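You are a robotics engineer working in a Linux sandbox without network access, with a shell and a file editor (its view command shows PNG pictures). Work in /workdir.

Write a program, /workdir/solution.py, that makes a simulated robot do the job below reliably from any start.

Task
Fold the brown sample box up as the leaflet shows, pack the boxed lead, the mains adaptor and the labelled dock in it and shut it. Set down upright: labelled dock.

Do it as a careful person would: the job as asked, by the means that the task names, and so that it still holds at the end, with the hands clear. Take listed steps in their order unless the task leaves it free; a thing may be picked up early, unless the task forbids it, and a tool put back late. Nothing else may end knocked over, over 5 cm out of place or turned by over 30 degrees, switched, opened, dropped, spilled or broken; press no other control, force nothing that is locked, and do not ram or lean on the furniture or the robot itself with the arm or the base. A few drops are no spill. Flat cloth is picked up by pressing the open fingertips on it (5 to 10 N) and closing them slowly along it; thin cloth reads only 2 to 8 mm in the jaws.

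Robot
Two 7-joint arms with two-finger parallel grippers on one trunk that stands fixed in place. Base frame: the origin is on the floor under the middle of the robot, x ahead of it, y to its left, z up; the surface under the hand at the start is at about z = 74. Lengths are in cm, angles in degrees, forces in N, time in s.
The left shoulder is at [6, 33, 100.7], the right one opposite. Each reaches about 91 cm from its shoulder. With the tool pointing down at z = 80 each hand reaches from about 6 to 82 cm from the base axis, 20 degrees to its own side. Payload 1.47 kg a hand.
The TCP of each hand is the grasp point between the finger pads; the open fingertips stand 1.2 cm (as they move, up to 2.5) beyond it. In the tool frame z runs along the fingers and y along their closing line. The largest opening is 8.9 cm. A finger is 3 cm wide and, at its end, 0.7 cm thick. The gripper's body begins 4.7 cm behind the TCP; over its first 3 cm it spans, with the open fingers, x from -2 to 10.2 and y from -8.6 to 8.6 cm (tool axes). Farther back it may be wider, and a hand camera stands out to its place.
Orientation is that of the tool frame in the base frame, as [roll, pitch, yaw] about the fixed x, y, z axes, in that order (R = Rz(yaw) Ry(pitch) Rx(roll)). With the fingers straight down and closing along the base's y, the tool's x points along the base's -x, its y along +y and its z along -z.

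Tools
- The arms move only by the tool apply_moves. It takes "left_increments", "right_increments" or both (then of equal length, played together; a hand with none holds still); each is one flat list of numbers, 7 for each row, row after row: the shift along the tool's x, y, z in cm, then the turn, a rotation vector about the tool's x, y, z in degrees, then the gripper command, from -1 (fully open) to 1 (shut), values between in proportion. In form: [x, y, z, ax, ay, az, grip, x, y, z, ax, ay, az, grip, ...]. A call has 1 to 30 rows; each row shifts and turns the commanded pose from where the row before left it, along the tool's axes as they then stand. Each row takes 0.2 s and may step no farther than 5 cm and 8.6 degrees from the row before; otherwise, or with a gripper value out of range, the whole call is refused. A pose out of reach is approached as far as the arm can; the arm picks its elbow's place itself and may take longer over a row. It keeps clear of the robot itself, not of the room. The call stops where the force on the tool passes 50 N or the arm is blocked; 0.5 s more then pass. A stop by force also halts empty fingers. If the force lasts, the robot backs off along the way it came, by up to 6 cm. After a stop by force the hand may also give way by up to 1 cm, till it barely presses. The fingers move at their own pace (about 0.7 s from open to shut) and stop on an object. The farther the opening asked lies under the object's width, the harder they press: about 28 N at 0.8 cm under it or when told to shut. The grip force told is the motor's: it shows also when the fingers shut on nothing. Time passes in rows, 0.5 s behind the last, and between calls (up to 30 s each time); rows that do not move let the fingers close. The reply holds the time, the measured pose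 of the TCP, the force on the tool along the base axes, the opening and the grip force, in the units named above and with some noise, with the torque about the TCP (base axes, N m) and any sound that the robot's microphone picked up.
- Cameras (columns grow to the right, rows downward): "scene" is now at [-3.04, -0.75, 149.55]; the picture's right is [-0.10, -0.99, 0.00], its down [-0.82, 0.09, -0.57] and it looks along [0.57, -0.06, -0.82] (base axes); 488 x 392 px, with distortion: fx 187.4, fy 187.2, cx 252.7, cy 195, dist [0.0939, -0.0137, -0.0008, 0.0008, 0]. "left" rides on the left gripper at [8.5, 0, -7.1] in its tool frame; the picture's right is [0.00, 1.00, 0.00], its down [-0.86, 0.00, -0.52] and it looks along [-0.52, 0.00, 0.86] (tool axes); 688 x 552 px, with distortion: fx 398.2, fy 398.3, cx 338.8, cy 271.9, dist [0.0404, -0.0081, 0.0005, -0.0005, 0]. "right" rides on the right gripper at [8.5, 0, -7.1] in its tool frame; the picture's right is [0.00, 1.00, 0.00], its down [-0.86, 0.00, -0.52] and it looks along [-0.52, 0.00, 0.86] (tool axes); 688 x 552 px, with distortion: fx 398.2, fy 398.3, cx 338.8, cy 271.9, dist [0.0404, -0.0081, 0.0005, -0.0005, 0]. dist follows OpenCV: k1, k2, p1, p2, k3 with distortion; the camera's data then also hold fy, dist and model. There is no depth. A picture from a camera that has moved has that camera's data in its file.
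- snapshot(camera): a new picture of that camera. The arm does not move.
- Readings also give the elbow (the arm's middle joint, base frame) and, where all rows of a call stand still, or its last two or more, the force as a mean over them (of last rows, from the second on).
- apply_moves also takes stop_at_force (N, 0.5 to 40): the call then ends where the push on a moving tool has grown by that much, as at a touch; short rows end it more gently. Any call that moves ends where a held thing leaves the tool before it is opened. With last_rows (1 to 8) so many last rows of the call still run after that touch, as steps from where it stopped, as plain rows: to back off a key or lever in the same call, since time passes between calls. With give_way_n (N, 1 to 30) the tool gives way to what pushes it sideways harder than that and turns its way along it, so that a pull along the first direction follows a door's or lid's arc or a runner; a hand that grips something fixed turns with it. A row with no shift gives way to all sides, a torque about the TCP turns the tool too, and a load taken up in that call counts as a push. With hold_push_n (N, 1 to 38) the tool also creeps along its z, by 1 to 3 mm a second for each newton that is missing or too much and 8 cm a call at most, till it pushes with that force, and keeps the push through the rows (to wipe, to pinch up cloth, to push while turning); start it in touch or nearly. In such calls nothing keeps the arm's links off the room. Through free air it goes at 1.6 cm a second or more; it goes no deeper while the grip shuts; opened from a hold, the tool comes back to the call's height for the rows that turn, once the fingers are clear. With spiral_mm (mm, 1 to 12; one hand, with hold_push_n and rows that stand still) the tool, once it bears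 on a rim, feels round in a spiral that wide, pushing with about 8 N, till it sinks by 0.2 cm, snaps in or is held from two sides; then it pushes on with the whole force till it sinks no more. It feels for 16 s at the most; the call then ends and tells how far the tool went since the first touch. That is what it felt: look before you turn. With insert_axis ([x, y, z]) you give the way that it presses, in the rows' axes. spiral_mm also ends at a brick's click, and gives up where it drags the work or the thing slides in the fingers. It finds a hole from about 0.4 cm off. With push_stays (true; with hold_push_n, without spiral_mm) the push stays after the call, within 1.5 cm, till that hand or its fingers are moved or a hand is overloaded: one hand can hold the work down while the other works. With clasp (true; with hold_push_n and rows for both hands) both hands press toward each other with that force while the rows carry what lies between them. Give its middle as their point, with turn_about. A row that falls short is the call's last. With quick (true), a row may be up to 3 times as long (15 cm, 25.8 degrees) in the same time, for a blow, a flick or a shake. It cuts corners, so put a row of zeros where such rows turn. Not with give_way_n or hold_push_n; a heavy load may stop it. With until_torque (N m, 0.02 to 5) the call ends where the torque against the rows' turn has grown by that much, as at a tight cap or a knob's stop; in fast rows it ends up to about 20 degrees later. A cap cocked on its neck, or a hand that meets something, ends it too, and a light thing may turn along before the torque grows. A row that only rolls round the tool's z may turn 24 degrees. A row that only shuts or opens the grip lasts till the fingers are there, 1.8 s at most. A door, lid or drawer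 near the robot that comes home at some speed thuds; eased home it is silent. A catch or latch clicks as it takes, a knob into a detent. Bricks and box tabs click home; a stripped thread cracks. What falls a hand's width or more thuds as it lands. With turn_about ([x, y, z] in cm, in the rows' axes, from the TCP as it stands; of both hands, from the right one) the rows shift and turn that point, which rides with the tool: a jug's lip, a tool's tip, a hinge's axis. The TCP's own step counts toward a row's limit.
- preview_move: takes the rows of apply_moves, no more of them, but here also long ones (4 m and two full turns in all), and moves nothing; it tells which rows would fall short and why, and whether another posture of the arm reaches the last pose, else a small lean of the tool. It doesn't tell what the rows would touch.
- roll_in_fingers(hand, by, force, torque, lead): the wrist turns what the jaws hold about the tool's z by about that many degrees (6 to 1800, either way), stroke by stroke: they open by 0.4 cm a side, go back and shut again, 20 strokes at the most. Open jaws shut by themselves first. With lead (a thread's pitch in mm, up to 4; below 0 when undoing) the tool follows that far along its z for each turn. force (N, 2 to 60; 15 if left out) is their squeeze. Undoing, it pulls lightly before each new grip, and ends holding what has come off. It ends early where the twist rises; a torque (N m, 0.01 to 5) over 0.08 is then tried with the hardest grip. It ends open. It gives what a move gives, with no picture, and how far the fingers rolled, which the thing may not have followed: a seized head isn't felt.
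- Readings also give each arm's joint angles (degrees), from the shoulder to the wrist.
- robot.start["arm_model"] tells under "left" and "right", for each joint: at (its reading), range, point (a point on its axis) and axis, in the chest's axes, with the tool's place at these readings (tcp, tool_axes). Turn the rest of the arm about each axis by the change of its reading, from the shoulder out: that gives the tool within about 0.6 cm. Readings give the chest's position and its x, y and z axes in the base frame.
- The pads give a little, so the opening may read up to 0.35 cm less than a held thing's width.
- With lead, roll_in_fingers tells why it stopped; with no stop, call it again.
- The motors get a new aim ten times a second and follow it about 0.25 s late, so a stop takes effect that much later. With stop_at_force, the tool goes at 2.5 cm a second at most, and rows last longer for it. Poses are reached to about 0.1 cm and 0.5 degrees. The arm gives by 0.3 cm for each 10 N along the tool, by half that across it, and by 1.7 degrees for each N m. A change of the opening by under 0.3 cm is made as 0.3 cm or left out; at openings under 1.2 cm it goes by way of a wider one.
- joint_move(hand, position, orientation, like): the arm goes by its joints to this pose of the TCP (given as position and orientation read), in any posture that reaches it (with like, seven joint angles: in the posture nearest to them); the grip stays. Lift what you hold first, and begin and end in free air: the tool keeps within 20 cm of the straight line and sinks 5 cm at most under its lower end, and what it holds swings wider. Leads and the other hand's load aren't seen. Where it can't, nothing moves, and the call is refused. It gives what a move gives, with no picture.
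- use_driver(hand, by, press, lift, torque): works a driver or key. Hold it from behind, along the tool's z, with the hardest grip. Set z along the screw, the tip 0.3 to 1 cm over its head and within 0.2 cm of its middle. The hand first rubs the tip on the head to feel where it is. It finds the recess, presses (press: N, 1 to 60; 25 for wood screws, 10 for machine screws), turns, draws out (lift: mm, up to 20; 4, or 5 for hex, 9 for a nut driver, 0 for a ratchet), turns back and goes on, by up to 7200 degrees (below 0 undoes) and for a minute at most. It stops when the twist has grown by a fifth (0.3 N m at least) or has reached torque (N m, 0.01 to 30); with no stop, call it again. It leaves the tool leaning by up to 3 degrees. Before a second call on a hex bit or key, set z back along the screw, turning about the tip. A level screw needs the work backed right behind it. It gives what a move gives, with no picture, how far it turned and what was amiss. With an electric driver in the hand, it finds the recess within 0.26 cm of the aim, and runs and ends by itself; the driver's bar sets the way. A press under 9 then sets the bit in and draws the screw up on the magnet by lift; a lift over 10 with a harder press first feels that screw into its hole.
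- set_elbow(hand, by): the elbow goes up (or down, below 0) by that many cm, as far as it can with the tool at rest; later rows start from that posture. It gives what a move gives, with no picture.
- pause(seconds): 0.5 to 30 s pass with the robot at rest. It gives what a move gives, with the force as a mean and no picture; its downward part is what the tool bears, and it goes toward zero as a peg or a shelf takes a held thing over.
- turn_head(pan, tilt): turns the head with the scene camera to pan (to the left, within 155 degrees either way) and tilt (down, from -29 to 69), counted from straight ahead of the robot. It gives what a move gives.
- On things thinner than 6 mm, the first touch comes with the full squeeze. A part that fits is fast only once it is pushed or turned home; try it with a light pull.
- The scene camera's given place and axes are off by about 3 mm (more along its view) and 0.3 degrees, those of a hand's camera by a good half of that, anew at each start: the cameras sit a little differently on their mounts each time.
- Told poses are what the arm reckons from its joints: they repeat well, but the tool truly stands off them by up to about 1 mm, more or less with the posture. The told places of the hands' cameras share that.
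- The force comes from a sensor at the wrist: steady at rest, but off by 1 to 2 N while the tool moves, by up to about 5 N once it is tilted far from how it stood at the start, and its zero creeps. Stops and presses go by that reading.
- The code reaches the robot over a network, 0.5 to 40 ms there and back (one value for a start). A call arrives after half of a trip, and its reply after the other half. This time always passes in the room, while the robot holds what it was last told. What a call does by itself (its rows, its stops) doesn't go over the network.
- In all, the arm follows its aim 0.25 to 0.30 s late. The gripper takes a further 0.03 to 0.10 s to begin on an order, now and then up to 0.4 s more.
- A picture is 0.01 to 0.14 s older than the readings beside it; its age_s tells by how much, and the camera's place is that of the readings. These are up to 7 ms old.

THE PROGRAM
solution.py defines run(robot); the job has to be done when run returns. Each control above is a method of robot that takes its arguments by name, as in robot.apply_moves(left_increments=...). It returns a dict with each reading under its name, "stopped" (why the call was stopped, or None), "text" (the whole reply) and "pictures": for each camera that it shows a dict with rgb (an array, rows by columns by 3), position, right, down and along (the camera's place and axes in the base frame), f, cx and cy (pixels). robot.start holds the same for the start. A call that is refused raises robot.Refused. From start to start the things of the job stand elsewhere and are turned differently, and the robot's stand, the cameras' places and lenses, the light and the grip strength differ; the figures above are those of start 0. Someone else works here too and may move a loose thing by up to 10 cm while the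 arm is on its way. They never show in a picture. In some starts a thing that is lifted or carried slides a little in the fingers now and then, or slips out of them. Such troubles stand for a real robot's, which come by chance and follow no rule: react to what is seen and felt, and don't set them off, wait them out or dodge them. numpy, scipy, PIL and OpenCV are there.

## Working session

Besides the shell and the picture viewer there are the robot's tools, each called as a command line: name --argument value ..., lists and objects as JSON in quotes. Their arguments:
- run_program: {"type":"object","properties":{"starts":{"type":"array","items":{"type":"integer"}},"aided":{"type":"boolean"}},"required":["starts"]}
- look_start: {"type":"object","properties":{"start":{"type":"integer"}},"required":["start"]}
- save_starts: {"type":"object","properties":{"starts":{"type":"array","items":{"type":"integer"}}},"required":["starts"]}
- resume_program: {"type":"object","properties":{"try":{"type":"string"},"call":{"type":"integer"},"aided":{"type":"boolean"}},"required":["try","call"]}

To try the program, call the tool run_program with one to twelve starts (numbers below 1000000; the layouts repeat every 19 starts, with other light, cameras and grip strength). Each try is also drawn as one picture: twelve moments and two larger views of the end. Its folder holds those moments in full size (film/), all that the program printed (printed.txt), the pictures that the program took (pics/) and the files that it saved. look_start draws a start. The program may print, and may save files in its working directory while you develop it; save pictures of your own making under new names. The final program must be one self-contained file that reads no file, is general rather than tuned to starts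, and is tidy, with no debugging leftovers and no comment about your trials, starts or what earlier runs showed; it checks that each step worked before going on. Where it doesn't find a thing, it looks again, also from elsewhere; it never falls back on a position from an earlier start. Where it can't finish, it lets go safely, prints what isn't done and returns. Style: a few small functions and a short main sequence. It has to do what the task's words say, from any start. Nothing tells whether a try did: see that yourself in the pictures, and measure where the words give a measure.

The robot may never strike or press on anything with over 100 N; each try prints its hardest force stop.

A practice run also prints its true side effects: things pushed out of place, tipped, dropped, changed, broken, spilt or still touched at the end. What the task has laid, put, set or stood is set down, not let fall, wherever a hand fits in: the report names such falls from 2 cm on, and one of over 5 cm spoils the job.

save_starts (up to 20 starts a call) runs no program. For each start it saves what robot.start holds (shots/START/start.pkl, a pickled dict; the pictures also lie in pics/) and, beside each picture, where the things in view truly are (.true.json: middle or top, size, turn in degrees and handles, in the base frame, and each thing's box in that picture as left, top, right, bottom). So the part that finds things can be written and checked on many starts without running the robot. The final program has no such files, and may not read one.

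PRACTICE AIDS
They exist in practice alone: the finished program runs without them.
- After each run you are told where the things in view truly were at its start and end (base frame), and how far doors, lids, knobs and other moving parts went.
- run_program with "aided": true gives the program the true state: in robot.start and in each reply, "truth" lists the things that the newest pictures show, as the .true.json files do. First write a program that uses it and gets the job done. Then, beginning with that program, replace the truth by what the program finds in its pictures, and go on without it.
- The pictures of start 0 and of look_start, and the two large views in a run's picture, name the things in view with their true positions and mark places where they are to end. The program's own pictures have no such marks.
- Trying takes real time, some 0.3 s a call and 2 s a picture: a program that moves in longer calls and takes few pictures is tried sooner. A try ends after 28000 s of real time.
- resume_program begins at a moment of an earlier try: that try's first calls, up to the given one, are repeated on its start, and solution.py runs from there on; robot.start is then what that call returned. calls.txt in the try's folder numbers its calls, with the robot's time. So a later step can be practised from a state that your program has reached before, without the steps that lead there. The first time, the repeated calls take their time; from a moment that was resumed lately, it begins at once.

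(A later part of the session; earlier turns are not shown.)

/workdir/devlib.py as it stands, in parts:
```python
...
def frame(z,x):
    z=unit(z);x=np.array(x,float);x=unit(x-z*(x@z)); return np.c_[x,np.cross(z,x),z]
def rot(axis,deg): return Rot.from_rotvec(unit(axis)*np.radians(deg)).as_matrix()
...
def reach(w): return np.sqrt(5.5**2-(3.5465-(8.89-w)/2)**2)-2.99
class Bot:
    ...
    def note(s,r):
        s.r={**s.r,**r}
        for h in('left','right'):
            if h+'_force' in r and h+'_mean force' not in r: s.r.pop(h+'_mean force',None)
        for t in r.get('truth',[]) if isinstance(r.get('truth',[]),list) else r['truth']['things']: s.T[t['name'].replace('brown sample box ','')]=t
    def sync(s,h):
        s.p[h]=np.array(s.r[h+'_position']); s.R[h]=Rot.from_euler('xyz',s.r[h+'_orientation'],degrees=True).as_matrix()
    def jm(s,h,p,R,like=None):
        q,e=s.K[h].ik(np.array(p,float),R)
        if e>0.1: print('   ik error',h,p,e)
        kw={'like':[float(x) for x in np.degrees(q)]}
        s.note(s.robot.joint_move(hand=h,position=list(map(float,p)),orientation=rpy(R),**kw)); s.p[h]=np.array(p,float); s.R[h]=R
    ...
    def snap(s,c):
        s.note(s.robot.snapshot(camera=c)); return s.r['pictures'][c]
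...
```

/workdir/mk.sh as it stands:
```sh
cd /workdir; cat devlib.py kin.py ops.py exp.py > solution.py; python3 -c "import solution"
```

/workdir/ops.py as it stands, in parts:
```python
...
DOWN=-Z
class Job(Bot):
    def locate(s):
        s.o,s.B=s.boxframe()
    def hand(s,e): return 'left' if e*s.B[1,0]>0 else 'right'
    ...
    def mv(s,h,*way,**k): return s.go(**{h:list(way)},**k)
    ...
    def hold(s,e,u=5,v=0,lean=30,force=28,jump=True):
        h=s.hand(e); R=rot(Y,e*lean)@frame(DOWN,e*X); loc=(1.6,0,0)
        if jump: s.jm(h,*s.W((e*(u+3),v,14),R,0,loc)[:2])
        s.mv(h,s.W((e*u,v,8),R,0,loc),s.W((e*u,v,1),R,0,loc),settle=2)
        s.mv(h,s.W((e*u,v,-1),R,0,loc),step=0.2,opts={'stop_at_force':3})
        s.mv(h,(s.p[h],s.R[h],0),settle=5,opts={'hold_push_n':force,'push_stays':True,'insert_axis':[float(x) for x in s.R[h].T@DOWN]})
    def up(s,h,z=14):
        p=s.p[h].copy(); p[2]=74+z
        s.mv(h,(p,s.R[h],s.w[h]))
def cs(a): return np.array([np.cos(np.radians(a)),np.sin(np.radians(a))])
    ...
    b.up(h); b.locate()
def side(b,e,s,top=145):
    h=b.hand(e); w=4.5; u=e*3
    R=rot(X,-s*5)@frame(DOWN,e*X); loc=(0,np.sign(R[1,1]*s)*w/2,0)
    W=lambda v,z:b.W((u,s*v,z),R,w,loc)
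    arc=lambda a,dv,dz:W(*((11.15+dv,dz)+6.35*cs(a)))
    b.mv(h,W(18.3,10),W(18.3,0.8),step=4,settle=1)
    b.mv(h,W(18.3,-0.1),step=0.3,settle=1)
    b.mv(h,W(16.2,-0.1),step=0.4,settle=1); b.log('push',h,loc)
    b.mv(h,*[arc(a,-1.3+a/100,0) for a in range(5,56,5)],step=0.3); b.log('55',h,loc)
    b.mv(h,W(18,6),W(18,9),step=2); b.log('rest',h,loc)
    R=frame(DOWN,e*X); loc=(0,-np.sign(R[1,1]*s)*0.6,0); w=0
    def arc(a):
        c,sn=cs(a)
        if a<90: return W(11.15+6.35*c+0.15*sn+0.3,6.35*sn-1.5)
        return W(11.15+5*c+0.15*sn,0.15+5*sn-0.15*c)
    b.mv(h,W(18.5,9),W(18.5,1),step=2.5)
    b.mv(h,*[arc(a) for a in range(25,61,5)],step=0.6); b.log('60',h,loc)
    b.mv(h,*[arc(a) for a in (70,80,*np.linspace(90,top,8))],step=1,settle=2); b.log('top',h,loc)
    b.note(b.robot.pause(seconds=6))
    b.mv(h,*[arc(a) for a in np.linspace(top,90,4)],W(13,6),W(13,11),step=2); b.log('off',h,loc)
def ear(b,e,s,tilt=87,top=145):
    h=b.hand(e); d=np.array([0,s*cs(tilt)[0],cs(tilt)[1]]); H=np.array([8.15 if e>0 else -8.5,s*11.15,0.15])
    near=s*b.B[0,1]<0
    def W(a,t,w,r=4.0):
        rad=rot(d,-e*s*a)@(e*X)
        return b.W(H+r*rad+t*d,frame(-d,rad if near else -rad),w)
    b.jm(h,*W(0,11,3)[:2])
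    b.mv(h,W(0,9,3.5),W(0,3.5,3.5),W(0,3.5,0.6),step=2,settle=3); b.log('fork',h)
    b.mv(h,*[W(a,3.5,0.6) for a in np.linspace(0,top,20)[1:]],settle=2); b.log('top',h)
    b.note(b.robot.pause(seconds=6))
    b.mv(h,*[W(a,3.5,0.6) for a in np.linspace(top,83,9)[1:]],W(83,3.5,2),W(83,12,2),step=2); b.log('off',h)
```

resume_program --try "021_start18" --call 2 --aided true

```text
start 18: the program ran to its end; ended at 238 s after 173 calls; force stops 0; side effects: sample box is still touched; picture: runs/023_start18/film.png
truly, at the start (base frame, cm): brown sample box middle [44.5, 24.1, 74.1], turned 179.0 degrees; boxed lead middle [55.5, -32.1, 75.4], turned -126.0 degrees; brown sample box inside top [44.5, 24.0, 74.3], turned 179.0 degrees; mains adaptor middle [49.1, -27.0, 75.7], turned -131.0 degrees; labelled dock middle [42.5, -21.7, 76.8], turned -124.0 degrees; brown sample box left side middle [58.8, 23.8, 74.1], turned to 0.0 degrees (shut 90.0, open 0.0); brown sample box left back ear middle [58.5, 12.5, 74.1], turned to 0.0 degrees (shut 90.0, open 0.0); brown sample box back wall middle [44.2, 12.3, 74.1], turned to -0.0 degrees (shut 90.0, open 0.0); brown sample box left front ear middle [59.0, 35.0, 74.1], turned to -0.0 degrees (shut 90.0, open 0.0); brown sample box front wall middle [44.8, 35.9, 74.1], turned to -0.0 degrees (shut 90.0, open 0.0); brown sample box wall top middle [44.9, 39.4, 74.1], turned to -0.0 degrees (shut 90.0, open 0.0); brown sample box left lid wing middle [57.0, 0.3, 74.1], turned to 0.0 degrees (shut 90.0, open 0.0); brown sample box lid middle [43.9, 1.0, 74.1], turned to 0.0 degrees (shut 90.0, open 0.0); brown sample box inner wall middle [44.9, 42.9, 74.1], turned to -0.0 degrees (shut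 90.0, open 0.0); brown sample box right side middle [30.2, 24.5, 74.1], turned to 0.0 degrees (shut 90.0, open 0.0); brown sample box right back ear middle [29.9, 13.2, 74.1], turned to 0.0 degrees (shut 90.0, open 0.0)
truly, at the end (base frame, cm): brown sample box middle [45.5, 24.9, 74.1], turned 178.0 degrees; brown sample box inside top [45.5, 24.7, 74.3], turned 178.0 degrees; mains adaptor middle [49.1, -27.0, 75.7], turned -131.0 degrees; labelled dock middle [42.5, -21.7, 76.8], turned -124.0 degrees; brown sample box left side middle [59.8, 24.4, 74.1], turned to 0.0 degrees (shut 90.0, open 0.0); brown sample box back wall middle [45.1, 13.0, 74.2], turned to 0.0 degrees (shut 90.0, open 0.0); brown sample box left front ear middle [60.1, 35.7, 74.2], turned to 0.0 degrees (shut 90.0, open 0.0); brown sample box left back ear middle [59.4, 13.2, 74.2], turned to 0.1 degrees (shut 90.0, open 0.0); brown sample box right side middle [31.2, 25.3, 74.2], turned to 0.1 degrees (shut 90.0, open 0.0); brown sample box right back ear middle [30.8, 14.0, 74.2], turned to 0.1 degrees (shut 90.0, open 0.0); brown sample box front wall middle [45.8, 36.7, 74.2], turned to 0.0 degrees (shut 90.0, open 0.0); brown sample box lid middle [44.8, 1.7, 74.2], turned to -0.0 degrees (shut 90.0, open 0.0); brown sample box wall top middle [45.9, 40.2, 74.2], turned to -0.0 degrees (shut 90.0, open 0.0); brown sample box inner wall middle [46.1, 43.6, 74.2], turned to -0.0 degrees (shut 90.0, open 0.0); brown sample box right front ear middle [31.5, 36.6, 74.2], turned to 0.0 degrees (shut 90.0, open 0.0); brown sample box left lid wing middle [57.9, 1.0, 74.2], turned to 0.0 degrees (shut 90.0, open 0.0)
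truly, parts that move: brown sample box left side turns from 90 (shut) to 0 (open) degrees: 0 at the start, 0 to 13.4 on the way, 0 at the end; brown sample box left back ear turns from 90 (shut) to 0 (open) degrees: 0 at the start, 0 to 0.1 on the way, 0.1 at the end; brown sample box back wall turns from 90 (shut) to 0 (open) degrees: -0 at the start, -0 to -0 on the way, 0 at the end; brown sample box left front ear turns from 90 (shut) to 0 (open) degrees: -0 at the start, -0 to -0 on the way, 0 at the end; brown sample box front wall turns from 90 (shut) to 0 (open) degrees: -0 at the start, -0 to -0 on the way, 0 at the end; brown sample box wall top turns from 90 (shut) to 0 (open) degrees: -0 at the start, -0 to -0 on the way, -0 at the end; brown sample box left lid wing turns from 90 (shut) to 0 (open) degrees: 0 at the start, 0 to 0 on the way, 0 at the end; brown sample box lid turns from 90 (shut) to 0 (open) degrees: 0 at the start, 0 to 0 on the way, -0 at the end
 1 back P8 y0 t0 n11 v14.20 z0.28 F[2. 3.] | 0 0 0.81 | 0 0 1.27 | 0 0 1.84
-1 back P8 y0 t0 n4 v16.92 z-0.24 F[-10.   1.] | 4 9 0.05 | 8 10 0.05 | 13 9 0.03
     17.8 0.0 [ 2.91 17.88  0.05] [-0.28  0.03  0.31]
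     17.5 -0.16 [ 2.91 17.51  0.01] [0.96 2.12 6.5 ]
     17.2 -0.0 [ 2.91 17.36  0.  ] [-0.85  2.79  1.  ]
     16.9 -0.04 [ 2.94 17.34 -0.  ] [-1.82  7.07  3.9 ]
     16.6 0.03 [ 2.93 17.27 -0.01] [-0.51 11.89  7.8 ]
     16.3 0.23 [ 3.02 17.1   0.01] [ 0.52 10.21  2.7 ]
     16.0 0.26 [ 3.05 16.92 -0.01] [ 2.15 14.44  4.8 ]
     15.83 0.36 [ 3.1  16.82 -0.  ] [ 1.67 13.33  1.9 ]
     15.7 0.35 [ 3.1  16.76  0.02] [ 3.32 15.96  3.9 ]
 1 back P14 y0 t0 n8 v15.70 z0.35 F[16.  4.] | 4 13 -0.01 | 8 13 0.00 | 14 11 -0.02
     17.8 0.0 [  2.88 -17.64   0.1 ] [-0.2  -0.12  0.2 ]
     17.5 -0.16 [  2.91 -17.45   0.02] [-0.21 -2.71  2.2 ]
     17.2 -0.16 [  2.92 -17.39   0.01] [-0.63 -7.63  0.1 ]
     16.9 -0.32 [  2.94 -17.34   0.03] [ -1.14 -10.35   1.1 ]
     16.6 -0.35 [  2.99 -17.24   0.1 ] [ -0.61 -13.93   0.2 ]
-1 back P14 y0 t0 n4 v16.60 z-0.35 F[-14.   0.] | 5 14 0.02 | 9 12 0.01 | 13 11 0.03
 1 back P14 y10 t0 n6 v16.11 z0.28 F[14.  1.] | 4 13 -0.00 | 8 12 -0.01 | 14 11 -0.02
-1 back P14 y10 t0 n11 v14.54 z0.17 F[-2.  3.] | 0 0 0.65 | 0 1 1.24 | 0 0 1.78
 1 pad  P5 y0 t3 n3 v16.95 z0.02 F[6. 2.] | 3 6 0.02 | 8 5 0.03 | 0 0 1.66
-1 pad  P5 y0 t3 n2 v17.20 z-0.00 F[-6. -0.] | 4 6 0.06 | 8 6 0.06 | 0 0 1.46
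 1 pad  P9 y0 t3 n4 v16.62 z0.09 F[11.  2.] | 3 9 0.04 | 8 8 0.03 | 13 7 0.01
-1 pad  P9 y0 t3 n5 v16.81 z-0.35 F[-10.   0.] | 3 10 0.06 | 7 10 0.05 | 12 9 0.03
   stopped: stopped in row 2 (left hand): the held thing left the tool; the commanded pose is now the measured one
 1 pad  P14 y0 t3 n7 v16.08 z0.31 F[15.  3.] | 3 3 0.02 | 10 14 0.05 | 16 12 0.03
   stopped: stopped in row 2 (left hand): the held thing left the tool; the commanded pose is now the measured one
-1 pad  P14 y0 t3 n7 v16.24 z-0.67 F[-15.   2.] | 3 5 0.05 | 7 14 0.09 | 11 13 0.07
```

```bash
cd /workdir
python3 - <<'E'
s=open('ops.py').read()
i=s.index('def side('); j=s.index('def ear(')
s=s[:i]+'''class Fold:
    """a crease on the table: hinge point H, outward direction n, panel length L, worked by the back of the shut fingers"""
    def __init__(f,b,h,H,n,L,x):
        f.b,f.h,f.H,f.n,f.L=b,h,np.array(H,float),np.array(n,float),L
        f.R=frame(DOWN,x); f.loc=(0,-np.sign(f.R[:,1]@f.n)*0.6,0)
    def W(f,r,z): return f.b.W(f.H+r*f.n+z*Z,f.R,0,f.loc)
    def log(f,t): f.b.log(t,f.h,f.loc)
    def lift(f,P=13,top=55,v=True):
        b,h,L=f.b,f.h,f.L
        b.mv(h,f.W(L+0.5,10),f.W(L+0.5,0.5),step=4,settle=1)
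        b.mv(h,f.W(L+0.5,0.1),step=0.2)
        push={'hold_push_n':4}
        def shift(ds,**k):
            p=b.p[h].copy(); b.mv(h,*[(p+b.B@(r*f.n+z*Z),b.R[h],0) for r,z in ds],**k)
        shift([(0,0)],settle=3,opts=push)
        for i in range(6):
            F=b.F(h); need=P-(F@f.n-0.5*F[2])
            if v: f.log('  in')
            if need<1.5: break
            shift([(-min(1.2,need*0.085),0)],step=0.1,settle=1,opts=push)
        shift([(L*(cs(a)[0]-1)+a/100,L*cs(a)[1]+0.15) for a in range(4,top+1,3)],step=0.4)
        f.log('lifted')
        b.mv(h,(b.p[h]+b.B@(f.n*4+Z),b.R[h],0),step=2,settle=1); b.sync(h); f.log('rest')
    def arc(f,a,r=5):
        c,sn=cs(a)
        if a<90: return f.W(f.L*c+0.15*sn+0.3,max(0.5,f.L*sn-1.5))
        return f.W(r*c+0.15*sn,0.15+r*sn-0.15*c)
    def crease(f,top):
        b,h=f.b,f.h
        b.mv(h,f.W(f.L+1,5),f.W(f.L+1,1),step=2.5)
        b.mv(h,*[f.arc(a) for a in range(25,61,5)],step=0.6); f.log('60')
        b.mv(h,*[f.arc(a) for a in (70,80,*np.linspace(90,top,8))],step=1,settle=2); f.log('top')
        b.note(b.robot.pause(seconds=5))
        b.mv(h,*[f.arc(a) for a in np.linspace(top,90,4)],f.W(2,6),f.W(2,11),step=2); f.log('off')
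def side(b,e,s,top=145):
    f=Fold(b,b.hand(e),(e*3,s*11.15,0),s*Y,6.35,e*X)
    f.lift()
    if b.T['right side' if s>0 else 'left side']['now']<10: raise RuntimeError('slipped')
    b.locate(); f.crease(top)
'''+s[j:]
open('ops.py','w').write(s)
E
cat > exp.py <<'E'
def run(robot):
    b=Job(robot); b.locate()
    b.hold(-1,force=35,jump=False)
    side(b,1,1); b.locate()
    side(b,1,-1); b.locate()
    b.up('right',10); b.hold(-1,u=22,lean=15,force=15,jump=False)
    ear(b,1,-1); ear(b,1,1)
    b.snap('scene')
    b.up('right',12); b.hold(1,u=18,lean=15,force=15)
    ear(b,-1,-1); ear(b,-1,1)
    b.snap('scene')
E
sh mk.sh
```

```text
(no output)
```

resume_program --try "021_start18" --call 2 --aided true

```text
start 18: the program crashed; ended at 38 s after 12 calls; force stops 0; side effects: sample box is still touched; picture: runs/024_start18/film.png
truly, at the start (base frame, cm): brown sample box middle [44.5, 24.1, 74.1], turned 179.0 degrees; boxed lead middle [55.5, -32.1, 75.4], turned -126.0 degrees; brown sample box inside top [44.5, 24.0, 74.3], turned 179.0 degrees; mains adaptor middle [49.1, -27.0, 75.7], turned -131.0 degrees; labelled dock middle [42.5, -21.7, 76.8], turned -124.0 degrees; brown sample box left side middle [58.8, 23.8, 74.1], turned to 0.0 degrees (shut 90.0, open 0.0); brown sample box left back ear middle [58.5, 12.5, 74.1], turned to 0.0 degrees (shut 90.0, open 0.0); brown sample box back wall middle [44.2, 12.3, 74.1], turned to -0.0 degrees (shut 90.0, open 0.0); brown sample box left front ear middle [59.0, 35.0, 74.1], turned to -0.0 degrees (shut 90.0, open 0.0); brown sample box front wall middle [44.8, 35.9, 74.1], turned to -0.0 degrees (shut 90.0, open 0.0); brown sample box wall top middle [44.9, 39.4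, 74.1], turned to -0.0 degrees (shut 90.0, open 0.0); brown sample box left lid wing middle [57.0, 0.3, 74.1], turned to 0.0 degrees (shut 90.0, open 0.0); brown sample box lid middle [43.9, 1.0, 74.1], turned to 0.0 degrees (shut 90.0, open 0.0); brown sample box inner wall middle [44.9, 42.9, 74.1], turned to -0.0 degrees (shut 90.0, open 0.0); brown sample box right side middle [30.2, 24.5, 74.1], turned to 0.0 degrees (shut 90.0, open 0.0); brown sample box right back ear middle [29.9, 13.2, 74.1], turned to 0.0 degrees (shut 90.0, open 0.0)
truly, at the end (base frame, cm): brown sample box middle [45.4, 24.5, 74.1], turned 178.0 degrees; brown sample box inside top [45.4, 24.4, 74.3], turned 178.0 degrees; mains adaptor middle [49.1, -27.0, 75.7], turned -131.0 degrees; labelled dock middle [42.5, -21.7, 76.8], turned -124.0 degrees; brown sample box back wall middle [45.0, 12.7, 74.2], turned to 0.0 degrees (shut 90.0, open 0.0); brown sample box right side middle [31.1, 25.1, 74.4], turned to 3.9 degrees (shut 90.0, open 0.0); brown sample box right front ear middle [31.6, 36.3, 74.4], turned to 0.0 degrees (shut 90.0, open 0.0); brown sample box left side middle [59.7, 24.0, 74.2], turned to 0.0 degrees (shut 90.0, open 0.0); brown sample box left back ear middle [59.3, 12.7, 74.2], turned to 0.1 degrees (shut 90.0, open 0.0); brown sample box right back ear middle [30.7, 13.8, 74.4], turned to 0.1 degrees (shut 90.0, open 0.0); brown sample box front wall middle [45.9, 36.4, 74.2], turned to 0.0 degrees (shut 90.0, open 0.0); brown sample box lid middle [44.5, 1.4, 74.2], turned to -0.0 degrees (shut 90.0, open 0.0); brown sample box wall top middle [46.0, 39.8, 74.2], turned to 0.0 degrees (shut 90.0, open 0.0); brown sample box left front ear middle [60.1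, 35.2, 74.2], turned to 0.0 degrees (shut 90.0, open 0.0); brown sample box left lid wing middle [57.7, 0.5, 74.2], turned to 0.0 degrees (shut 90.0, open 0.0); brown sample box right lid wing middle [31.4, 1.5, 74.2], turned to 0.0 degrees (shut 90.0, open 0.0)
truly, parts that move: brown sample box left side turns from 90 (shut) to 0 (open) degrees: 0 at the start, 0 to 0 on the way, 0 at the end; brown sample box left back ear turns from 90 (shut) to 0 (open) degrees: 0 at the start, 0 to 0.1 on the way, 0.1 at the end; brown sample box back wall turns from 90 (shut) to 0 (open) degrees: -0 at the start, -0 to -0 on the way, 0 at the end; brown sample box left front ear turns from 90 (shut) to 0 (open) degrees: -0 at the start, -0 to -0 on the way, 0 at the end; brown sample box front wall turns from 90 (shut) to 0 (open) degrees: -0 at the start, -0 to -0 on the way, 0 at the end; brown sample box wall top turns from 90 (shut) to 0 (open) degrees: -0 at the start, -0 to -0 on the way, 0 at the end; brown sample box left lid wing turns from 90 (shut) to 0 (open) degrees: 0 at the start, 0 to 0 on the way, 0 at the end; brown sample box lid turns from 90 (shut) to 0 (open) degrees: 0 at the start, 0 to 0 on the way, -0 at the end
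  in [ 3.  17.9  0. ] F[0. 0. 4.]  [ 0.3 -0.2  0.1] 179.0 
  in [ 3.  17.1 -0. ] F[-1.  6.  4.]  [ 0.4 -0.3  0.1] 178.0 
  in [ 3.1 16.8 -0. ] F[ 1. 11.  3.]  [ 0.4 -0.6  0.1] 178.0 
  in [ 3.2 16.6  0. ] F[ 3. 12.  4.]  [ 0.4 -0.8  0.1] 178.0 
  in [ 3.2 16.4  0. ] F[ 4. 13.  2.]  [ 0.4 -0.9  0.1] 178.0 
lifted [ 2.9 13.5  5.7] F[-0.  0.  0.] rs=4 [ 0.4 -0.9  0.1] 178.0 
rest [ 3.  17.6  6.6] F[-0. -0.  0.] rs=4 [ 0.4 -0.9  0.1] 178.0 
Traceback (most recent call last):
  File "solution.py", line 192, in run
    side(b,1,1); b.locate()
    ~~~~^^^^^^^
  File "solution.py", line 176, in side
    if b.T['right side' if s>0 else 'left side']['now']<10: raise RuntimeError('slipped')
                                                            ^^^^^^^^^^^^^^^^^^^^^^^^^^^^^
RuntimeError: slipped
```

```bash
cd /workdir && python3 - <<'E'
s=open('ops.py').read()
s=s.replace("def lift(f,P=13,top=55,v=True)","def lift(f,P=19,top=55,v=True)")
s=s.replace("need=P-(F@f.n-0.5*F[2])","need=P-F@f.n")
s=s.replace("min(1.2,need*0.085)","min(1.6,need*0.12)")
s=s.replace("""        shift([(L*(cs(a)[0]-1)+a/100,L*cs(a)[1]+0.15) for a in range(4,top+1,3)],step=0.4)
        f.log('lifted')
        b.mv(h,(b.p[h]+b.B@(f.n*4+Z),b.R[h],0),step=2,settle=1); b.sync(h); f.log('rest')""","""        a0=0
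        for a1 in (15,25,40,top):
            shift([tuple(L*(cs(a)-cs(a0))+(0,0.15*(a0==0))) for a in np.linspace(a0,a1,6)[1:]],step=0.45); a0=a1
            f.log('lifted')
        shift([(2.5,1),(4,2)],step=1,settle=1); b.sync(h); f.log('rest')""")
open('ops.py','w').write(s)
E
sh mk.sh
```

```text
(no output)
```

resume_program --try "021_start18" --call 2 --aided true

```text
start 18: the program crashed; ended at 78 s after 30 calls; force stops 1, the hardest at 50 N; side effects: sample box is still touched; picture: runs/025_start18/film.png
truly, at the start (base frame, cm): brown sample box middle [44.5, 24.1, 74.1], turned 179.0 degrees; boxed lead middle [55.5, -32.1, 75.4], turned -126.0 degrees; brown sample box inside top [44.5, 24.0, 74.3], turned 179.0 degrees; mains adaptor middle [49.1, -27.0, 75.7], turned -131.0 degrees; labelled dock middle [42.5, -21.7, 76.8], turned -124.0 degrees; brown sample box left side middle [58.8, 23.8, 74.1], turned to 0.0 degrees (shut 90.0, open 0.0); brown sample box left back ear middle [58.5, 12.5, 74.1], turned to 0.0 degrees (shut 90.0, open 0.0); brown sample box back wall middle [44.2, 12.3, 74.1], turned to -0.0 degrees (shut 90.0, open 0.0); brown sample box left front ear middle [59.0, 35.0, 74.1], turned to -0.0 degrees (shut 90.0, open 0.0); brown sample box front wall middle [44.8, 35.9, 74.1], turned to -0.0 degrees (shut 90.0, open 0.0); brown sample box wall top middle [44.9, 39.4, 74.1], turned to -0.0 degrees (shut 90.0, open 0.0); brown sample box left lid wing middle [57.0, 0.3, 74.1], turned to 0.0 degrees (shut 90.0, open 0.0); brown sample box lid middle [43.9, 1.0, 74.1], turned to 0.0 degrees (shut 90.0, open 0.0); brown sample box inner wall middle [44.9, 42.9, 74.1], turned to -0.0 degrees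 (shut 90.0, open 0.0); brown sample box right side middle [30.2, 24.5, 74.1], turned to 0.0 degrees (shut 90.0, open 0.0); brown sample box right back ear middle [29.9, 13.2, 74.1], turned to 0.0 degrees (shut 90.0, open 0.0)
truly, at the end (base frame, cm): brown sample box middle [45.3, 24.5, 74.1], turned 178.0 degrees; brown sample box inside top [45.3, 24.3, 74.3], turned 178.0 degrees; mains adaptor middle [49.1, -27.0, 75.7], turned -131.0 degrees; labelled dock middle [42.5, -21.7, 76.8], turned -124.0 degrees; brown sample box back wall middle [44.9, 12.6, 74.1], turned to -0.0 degrees (shut 90.0, open 0.0); brown sample box left side middle [59.6, 24.1, 74.2], turned to 0.0 degrees (shut 90.0, open 0.0); brown sample box left front ear middle [59.9, 35.3, 74.2], turned to 0.0 degrees (shut 90.0, open 0.0); brown sample box right side middle [33.7, 24.8, 77.3], turned to 81.5 degrees (shut 90.0, open 0.0); brown sample box right back ear middle [33.3, 13.5, 77.3], turned to -0.6 degrees (shut 90.0, open 0.0); brown sample box left back ear middle [59.2, 12.8, 74.2], turned to 0.2 degrees (shut 90.0, open 0.0); brown sample box front wall middle [45.6, 36.3, 74.2], turned to 0.0 degrees (shut 90.0, open 0.0); brown sample box lid middle [44.6, 1.4, 74.1], turned to -0.0 degrees (shut 90.0, open 0.0); brown sample box right front ear middle [34.0, 36.1, 77.3], turned to -0.6 degrees (shut 90.0, open 0.0); brown sample box wall top middle [45.7, 39.8, 74.2], turned to 0.0 degrees (shut 90.0, open 0.0); brown sample box left lid wing middle [57.7, 0.6, 74.2], turned to 0.0 degrees (shut 90.0, open 0.0); brown sample box right lid wing middle [31.5, 1.3, 74.2], turned to 0.0 degrees (shut 90.0, open 0.0)
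truly, parts that move: brown sample box left side turns from 90 (shut) to 0 (open) degrees: 0 at the start, 0 to 0 on the way, 0 at the end; brown sample box left back ear turns from 90 (shut) to 0 (open) degrees: 0 at the start, 0 to 0.2 on the way, 0.2 at the end; brown sample box back wall turns from 90 (shut) to 0 (open) degrees: -0 at the start, -0 to -0 on the way, -0 at the end; brown sample box left front ear turns from 90 (shut) to 0 (open) degrees: -0 at the start, -0 to -0 on the way, 0 at the end; brown sample box front wall turns from 90 (shut) to 0 (open) degrees: -0 at the start, -0 to -0 on the way, 0 at the end; brown sample box wall top turns from 90 (shut) to 0 (open) degrees: -0 at the start, -0 to -0 on the way, 0 at the end; brown sample box left lid wing turns from 90 (shut) to 0 (open) degrees: 0 at the start, 0 to 0 on the way, 0 at the end; brown sample box lid turns from 90 (shut) to 0 (open) degrees: 0 at the start, 0 to 0 on the way, -0 at the end
  in [ 3.  17.9  0. ] F[0. 0. 4.]  [ 0.3 -0.2  0.1] 179.0 
  in [ 3.1 16.9 -0. ] F[ 1. 10.  4.]  [ 0.4 -0.5  0.1] 178.0 
  in [ 3.2 16.3 -0. ] F[ 4. 14.  3.]  [ 0.4 -1.   0.1] 178.0 
  in [ 3.3 15.8 -0. ] F[ 6. 14.  1.]  [ 0.3 -1.4  0.1] 177.0 
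  in [ 3.3 15.5  0. ] F[ 5. 19.  4.]  [ 0.3 -1.7  0.1] 177.0 
lifted [ 3.3 15.2  1.7] F[ 5. 17.  1.] rs=16 [ 0.3 -1.7  0.1] 177.0 
lifted [ 3.3 14.7  2.9] F[ 4. 16.  4.] rs=28 [ 0.3 -1.7  0.1] 177.0 
lifted [ 3.2 13.5  4.6] F[ 6. 11.  7.] rs=47 [ 0.3 -1.7  0.1] 177.0 
lifted [ 3.  11.7  5.9] F[-0. -0.  0.] rs=26 [ 0.3 -1.7  0.1] 177.0 
rest [ 3.  15.9  7.6] F[-0. -0.  0.] rs=26 [ 0.3 -1.7  0.1] 177.0 
60 [ 3.  15.   4.1] F[1. 4. 2.] rs=62 [0.  0.  0.1] 177.0 
top [3.  7.2 3.4] F[2. 7. 6.] rbe=-11 rfe=-11 rs=140 [0.  0.  0.1] 177.0 
off [ 3.  13.2 11.1] F[-1.  0.  0.] rs=82 [0.  0.  0.1] 177.0 
  in [  2.9 -18.    0. ] F[-0.  1.  3.] rs=82 [0.  0.  0.1] 177.0 
  in [  3.  -17.2   0. ] F[  1. -12.   4.] rs=82 [-0.   0.2  0.1] 177.0 
  in [  3.2 -16.7   0. ] F[  2. -18.   4.] rs=82 [0.1 0.6 0.1] 178.0 
   stopped: stopped in row 2 (right hand): the force on the tool passed its limit at 50 N (the readings are from after the stop); the commanded pose is now the measured one
lifted [  3.2 -16.6   0. ] F[-1.  1.  1.] rs=82 [0.1 0.9 0.2] 178.0 
lifted [  3.3 -16.3   1. ] F[-0. -0.  0.] rs=82 [0.1 0.9 0.1] 178.0 
lifted [  3.2 -15.4   2.5] F[-0. -0.  0.] rs=82 [0.1 0.9 0.1] 178.0 
lifted [  3.2 -14.2   3.6] F[-0. -0. -0.] rs=82 [0.1 0.9 0.1] 178.0 
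rest [  3.2 -18.1   5.6] F[-0.  0.  0.] rs=82 [0.1 0.9 0.1] 178.0 
Traceback (most recent call last):
  File "solution.py", line 195, in run
    side(b,1,-1); b.locate()
    ~~~~^^^^^^^^
  File "solution.py", line 178, in side
    if b.T['right side' if s>0 else 'left side']['now']<10: raise RuntimeError('slipped')
                                                            ^^^^^^^^^^^^^^^^^^^^^^^^^^^^^
RuntimeError: slipped
```

```bash
cd /workdir
python3 - <<'E'
s=open('ops.py').read()
i=s.index('    def lift('); j=s.index('    def arc(')
s=s[:i]+'''    def lift(f,P=9,top=55,v=True,stages=(20,40)):
        b,h,L=f.b,f.h,f.L; t=f.R[:,0]; yaw=np.cross(t,f.n)
        A=np.add(f.loc,(-1.6,0,0)); B=np.add(f.loc,(1.6,0,0))
        W=lambda r,z:b.W(f.H-1.6*t+r*f.n+z*Z,rot(yaw,5)@f.R,0,A)
        b.mv(h,W(L+0.5,10),W(L+0.5,0.5),step=4,settle=1)
        b.mv(h,W(L+0.5,0.1),step=0.2)
        push={'hold_push_n':4}
        def shift(ds,**k):
            p=b.p[h].copy(); b.mv(h,*[(p+b.B@(r*f.n+z*Z),b.R[h],0) for r,z in ds],**k)
        def turn(loc,axis,deg,dz=0):
            c=np.add(loc,(0,0,reach(0))); Q=rot(b.B@axis,deg)@b.R[h]
            b.mv(h,(b.p[h]+b.R[h]@c-Q@c+dz*Z,Q,0),turn=2.5)
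        shift([(0,0)],settle=2,opts=push)
        for i in range(6):
            F=b.F(h); need=P-(F@f.n-0.4*F[2])
            if need<1.5: break
            shift([(-min(1.4,need*0.11),0)],step=0.1,settle=1,opts=push)
        f.log('  in')
        turn(B,np.cross(Z,t),10,0.1); f.log('rolled')
        turn(A,yaw,-10,0.1); f.log('yawed')
        a0=np.degrees(0.6/L)
        for a1 in (*stages,top):
            shift([tuple(L*(cs(a)-cs(a0))) for a in np.linspace(a0,a1,6)[1:]],step=0.6); a0=a1
            f.log('lifted')
        shift([(2.5,0),(4,0)],step=1,settle=1); b.sync(h); f.log('rest')
'''+s[j:]
s=s.replace("top=145):\n    f=Fold","top=147):\n    f=Fold")
open('ops.py','w').write(s)
E
sed -i 's/force=35/force=26/' exp.py; sh mk.sh
```

```text
(no output)
```

resume_program --try "021_start18" --call 2 --aided true

```text
start 18: the program ran to its end; ended at 188 s after 65 calls; force stops 0; side effects: sample box inner is still touched; picture: runs/026_start18/film.png
truly, at the start (base frame, cm): brown sample box middle [44.5, 24.1, 74.1], turned 179.0 degrees; boxed lead middle [55.5, -32.1, 75.4], turned -126.0 degrees; brown sample box inside top [44.5, 24.0, 74.3], turned 179.0 degrees; mains adaptor middle [49.1, -27.0, 75.7], turned -131.0 degrees; labelled dock middle [42.5, -21.7, 76.8], turned -124.0 degrees; brown sample box left side middle [58.8, 23.8, 74.1], turned to 0.0 degrees (shut 90.0, open 0.0); brown sample box left back ear middle [58.5, 12.5, 74.1], turned to 0.0 degrees (shut 90.0, open 0.0); brown sample box back wall middle [44.2, 12.3, 74.1], turned to -0.0 degrees (shut 90.0, open 0.0); brown sample box left front ear middle [59.0, 35.0, 74.1], turned to -0.0 degrees (shut 90.0, open 0.0); brown sample box front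 wall middle [44.8, 35.9, 74.1], turned to -0.0 degrees (shut 90.0, open 0.0); brown sample box wall top middle [44.9, 39.4, 74.1], turned to -0.0 degrees (shut 90.0, open 0.0); brown sample box left lid wing middle [57.0, 0.3, 74.1], turned to 0.0 degrees (shut 90.0, open 0.0); brown sample box lid middle [43.9, 1.0, 74.1], turned to 0.0 degrees (shut 90.0, open 0.0); brown sample box inner wall middle [44.9, 42.9, 74.1], turned to -0.0 degrees (shut 90.0, open 0.0); brown sample box right side middle [30.2, 24.5, 74.1], turned to 0.0 degrees (shut 90.0, open 0.0); brown sample box right back ear middle [29.9, 13.2, 74.1], turned to 0.0 degrees (shut 90.0, open 0.0)
truly, at the end (base frame, cm): brown sample box middle [45.2, 24.5, 74.2], turned 179.0 degrees; boxed lead middle [55.5, -32.1, 75.4], turned -126.0 degrees; brown sample box inside top [45.2, 24.4, 74.3], turned 179.0 degrees; mains adaptor middle [49.1, -27.0, 75.7], turned -131.0 degrees; labelled dock middle [42.5, -21.7, 76.8], turned -124.0 degrees; brown sample box inner wall middle [45.5, 43.3, 74.1], turned to 0.2 degrees (shut 90.0, open 0.0); brown sample box wall top middle [45.4, 39.9, 74.1], turned to 0.0 degrees (shut 90.0, open 0.0); brown sample box front wall middle [45.4, 36.4, 74.2], turned to -0.2 degrees (shut 90.0, open 0.0); brown sample box right back ear middle [36.2, 16.0, 77.8], turned to 82.7 degrees (shut 90.0, open 0.0); brown sample box right front ear middle [36.5, 33.3, 77.8], turned to 84.1 degrees (shut 90.0, open 0.0); brown sample box left front ear middle [54.0, 33.1, 77.7], turned to 83.1 degrees (shut 90.0, open 0.0); brown sample box right side middle [33.5, 24.8, 77.3], turned to 80.2 degrees (shut 90.0, open 0.0); brown sample box back wall middle [44.9, 12.7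, 74.2], turned to -0.1 degrees (shut 90.0, open 0.0); brown sample box left back ear middle [53.7, 15.8, 77.7], turned to 84.4 degrees (shut 90.0, open 0.0); brown sample box left side middle [56.7, 24.3, 77.3], turned to 82.1 degrees (shut 90.0, open 0.0); brown sample box right lid wing middle [31.6, 1.3, 74.2], turned to 0.1 degrees (shut 90.0, open 0.0)
truly, parts that move: brown sample box left side turns from 90 (shut) to 0 (open) degrees: 0 at the start, 0 to 140 on the way, 82.1 at the end; brown sample box left back ear turns from 90 (shut) to 0 (open) degrees: 0 at the start, -10.6 to 144 on the way, 84.4 at the end; brown sample box back wall turns from 90 (shut) to 0 (open) degrees: -0 at the start, -0.1 to 1.3 on the way, -0.1 at the end; brown sample box left front ear turns from 90 (shut) to 0 (open) degrees: -0 at the start, -10.6 to 141.8 on the way, 83.1 at the end; brown sample box front wall turns from 90 (shut) to 0 (open) degrees: -0 at the start, -4.5 to -0 on the way, -0.2 at the end; brown sample box wall top turns from 90 (shut) to 0 (open) degrees: -0 at the start, -0 to 1.2 on the way, 0 at the end; brown sample box left lid wing turns from 90 (shut) to 0 (open) degrees: 0 at the start, 0 to 0.1 on the way, 0.1 at the end; brown sample box lid turns from 90 (shut) to 0 (open) degrees: 0 at the start, 0 to 0 on the way, 0 at the end
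.1 16.7  0.3] F[ 3.  8. -1.] rs=5 [ 0.3 -0.7  0.1] 178.0 
lifted [ 3.1 16.4  1.8] F[ 1.  8. -2.] rs=18 [ 0.3 -0.7  0.1] 178.0 
lifted [ 3.  15.2  3.9] F[0. 9. 2.] rs=41 [ 0.3 -0.8  0.1] 178.0 
lifted [ 3.  13.8  5.1] F[ 2.  4. -0.] rs=59 [ 0.3 -0.8  0.1] 178.0 
rest [ 2.9 17.5  5.2] F[-0.  0.  0.] rs=26 [ 0.3 -0.8  0.1] 178.0 
60 [ 3.1 15.   3.9] F[0. 5. 3.] rs=61 [0.1 0.  0.1] 178.0 
top [3.  7.2 3.1] F[0. 7. 8.] rbe=-15 rfe=-15 rs=142 [0.1 0.  0.1] 178.0 
off [ 3.  13.2 11. ] F[-0. -0. -0.] rbe=-5 rfe=-5 rs=83 [0.1 0.  0.1] 178.0 
  in [  2.9 -17.4   0. ] F[ -1. -10.   3.] rbe=-5 rfe=-5 rs=83 [0.  0.  0.1] 178.0 
rolled [  2.9 -17.3   0.3] F[ -1. -10.   2.] ls=4 rbe=-5 rfe=-5 rs=83 [-0.   0.1  0.1] 178.0 
yawed [  3.1 -17.1   0.3] F[  1. -12.  -0.] ls=4 rbe=-5 rfe=-5 rs=83 [-0.   0.4  0.1] 179.0 
lifted [  3.2 -16.7   1.8] F[  2. -11.  -1.] ls=18 rbe=-5 rfe=-5 rs=83 [-0.   0.4  0.1] 179.0 
lifted [  3.2 -15.6   3.9] F[ 2. -9.  3.] ls=40 rbe=-5 rfe=-5 rs=83 [-0.   0.4  0.1] 179.0 
lifted [  3.1 -14.2   4.9] F[ 2. -6.  3.] ls=57 rbe=-5 rfe=-5 rs=83 [-0.   0.4  0.1] 179.0 
rest [  2.9 -17.8   4.6] F[-0.  0. -0.] ls=25 rbe=-5 rfe=-5 rs=83 [0.1 0.4 0.1] 179.0 
60 [  3.  -14.9   4.1] F[-2. -3. -0.] ls=62 rbe=-5 rfe=-5 rs=83 [0.  0.  0.1] 179.0 
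top [ 3.  -7.4  3.3] F[ 0. -5.  6.] lbe=-9 lfe=-9 ls=140 rbe=-5 rfe=-5 rs=83 [0.  0.  0.1] 179.0 
off [  3.  -13.2  10.9] F[-0. -0. -0.] ls=82 rbe=-5 rfe=-5 rs=83 [0.  0.  0.1] 179.0 
fork [ 12.2 -11.3   3.6] F[-0. -0.  0.] lfe=2 ls=85 [ 0.  -0.1  0.2] 179.0 
top [ 4.8 -9.1  3.8] F[-0.  1.  0.] lfe=142 ls=82 rbe=-5 [ 0.  -0.1  0.2] 179.0 
off [ 8.6 -7.8 12.4] F[-0.  0.  0.] lfe=83 ls=80 rbe=-5 [ 0.  -0.1  0.2] 179.0 
fork [12.2 11.4  3.7] F[-0.  0. -0.] rs=84 [ 0.  -0.1  0.2] 179.0 
top [4.9 9.1 3.8] F[ 0. -0.  0.] rbe=-5 rfe=144 rs=82 [ 0.  -0.1  0.2] 179.0 
off [ 8.6  8.  12.4] F[-0. -0.  0.] rbe=-5 rfe=84 rs=81 [ 0.  -0.1  0.2] 179.0 
fork [-12.5 -11.3   3.6] F[ 0. -1. -0.] lbe=4 lfe=83 ls=84 rfe=84 rs=81 [ 0.  -0.1  0.2] 179.0 
top [-5.2 -9.   3.8] F[2. 0. 1.] bw=1 fw=-4 iw=2 lbe=144 lfe=83 ls=85 rfe=84 rs=81 wt=1 [-0.1 -0.   0.3] 179.0 1
off [-9.1 -7.9 12.3] F[-0. -0. -0.] lbe=84 lfe=83 ls=82 rfe=84 rs=81 [-0.1 -0.3  0.2] 179.0 
fork [-12.5  11.4   3.7] F[ 0.  0. -0.] lfe=83 ls=82 rfe=84 rs=84 [-0.1 -0.3  0.2] 179.0 
top [-5.2  9.1  3.8] F[-0. -1.  1.] lbe=84 lfe=83 ls=82 rbe=141 rfe=84 rs=82 [-0.1 -0.3  0.2] 179.0 
off [-9.   7.9 12.3] F[-0. -0. -0.] lbe=84 lfe=83 ls=82 rbe=83 rfe=84 rs=80 [-0.1 -0.3  0.2] 179.0
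```

```bash
cd /workdir
tail -3 runs/026_start18/calls.txt; ls runs/026_start18/film runs/026_start18/pics
```

```text
65 184.2 s pause
66 187.7 s apply_moves
67 187.8 s snapshot
runs/026_start18/film:
00_0s.png
01_17s.png
02_28s.png
03_50s.png
04_61s.png
05_83s.png
06_97s.png
07_118s.png
08_136s.png
09_156s.png
10_178s.png
11_188s.png

runs/026_start18/pics:
071_scene.json
071_scene.png
092_scene.json
092_scene.png
```

View /workdir/runs/026_start18/film.png

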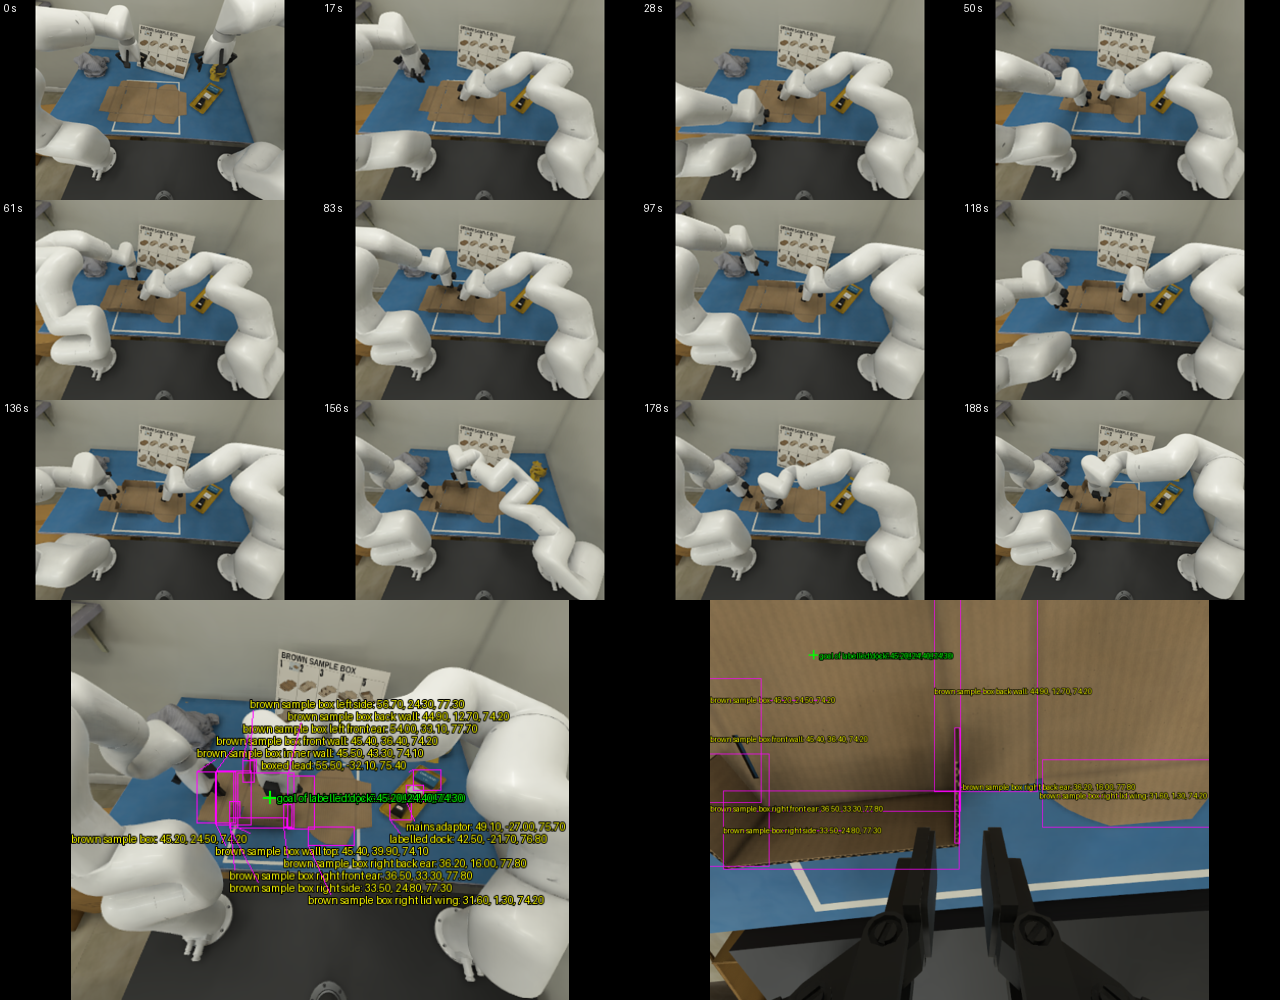

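```bash
cd /workdir && cat > exp.py <<'E'
def run(robot):
    b=Job(robot); b.locate()
    b.up('right',14); b.up('left',12); b.locate()
    b.hold(-1,u=4,force=24)
    far=np.sign(b.B[0,1]); h='left'
    f=Fold(b,h,(8.65,0,0),X,12.95,far*Y)
    b.jm(h,*f.W(13.5,12)[:2])
    f.lift(P=6,top=50,stages=(10,20,35))
    b.locate()
    b.mv(h,f.W(f.L+1,9),f.W(f.L+1,1.5),step=2.5)
    b.mv(h,*[f.arc(a) for a in range(20,61,5)],step=1); f.log('60')
    b.mv(h,*[f.arc(a) for a in (65,70,75,80)],step=1); f.log('80')
    top=lambda a,r=5.5:f.W(r*cs(a)[0]+0.15*cs(a)[1],6.35+r*cs(a)[1]-0.15*cs(a)[0])
    for a in range(90,200,15):
        b.mv(h,top(a-7),top(a),step=0.5,settle=1); f.log(a)
    b.snap('left')
E
sh mk.sh
```

```text
(no output)
```

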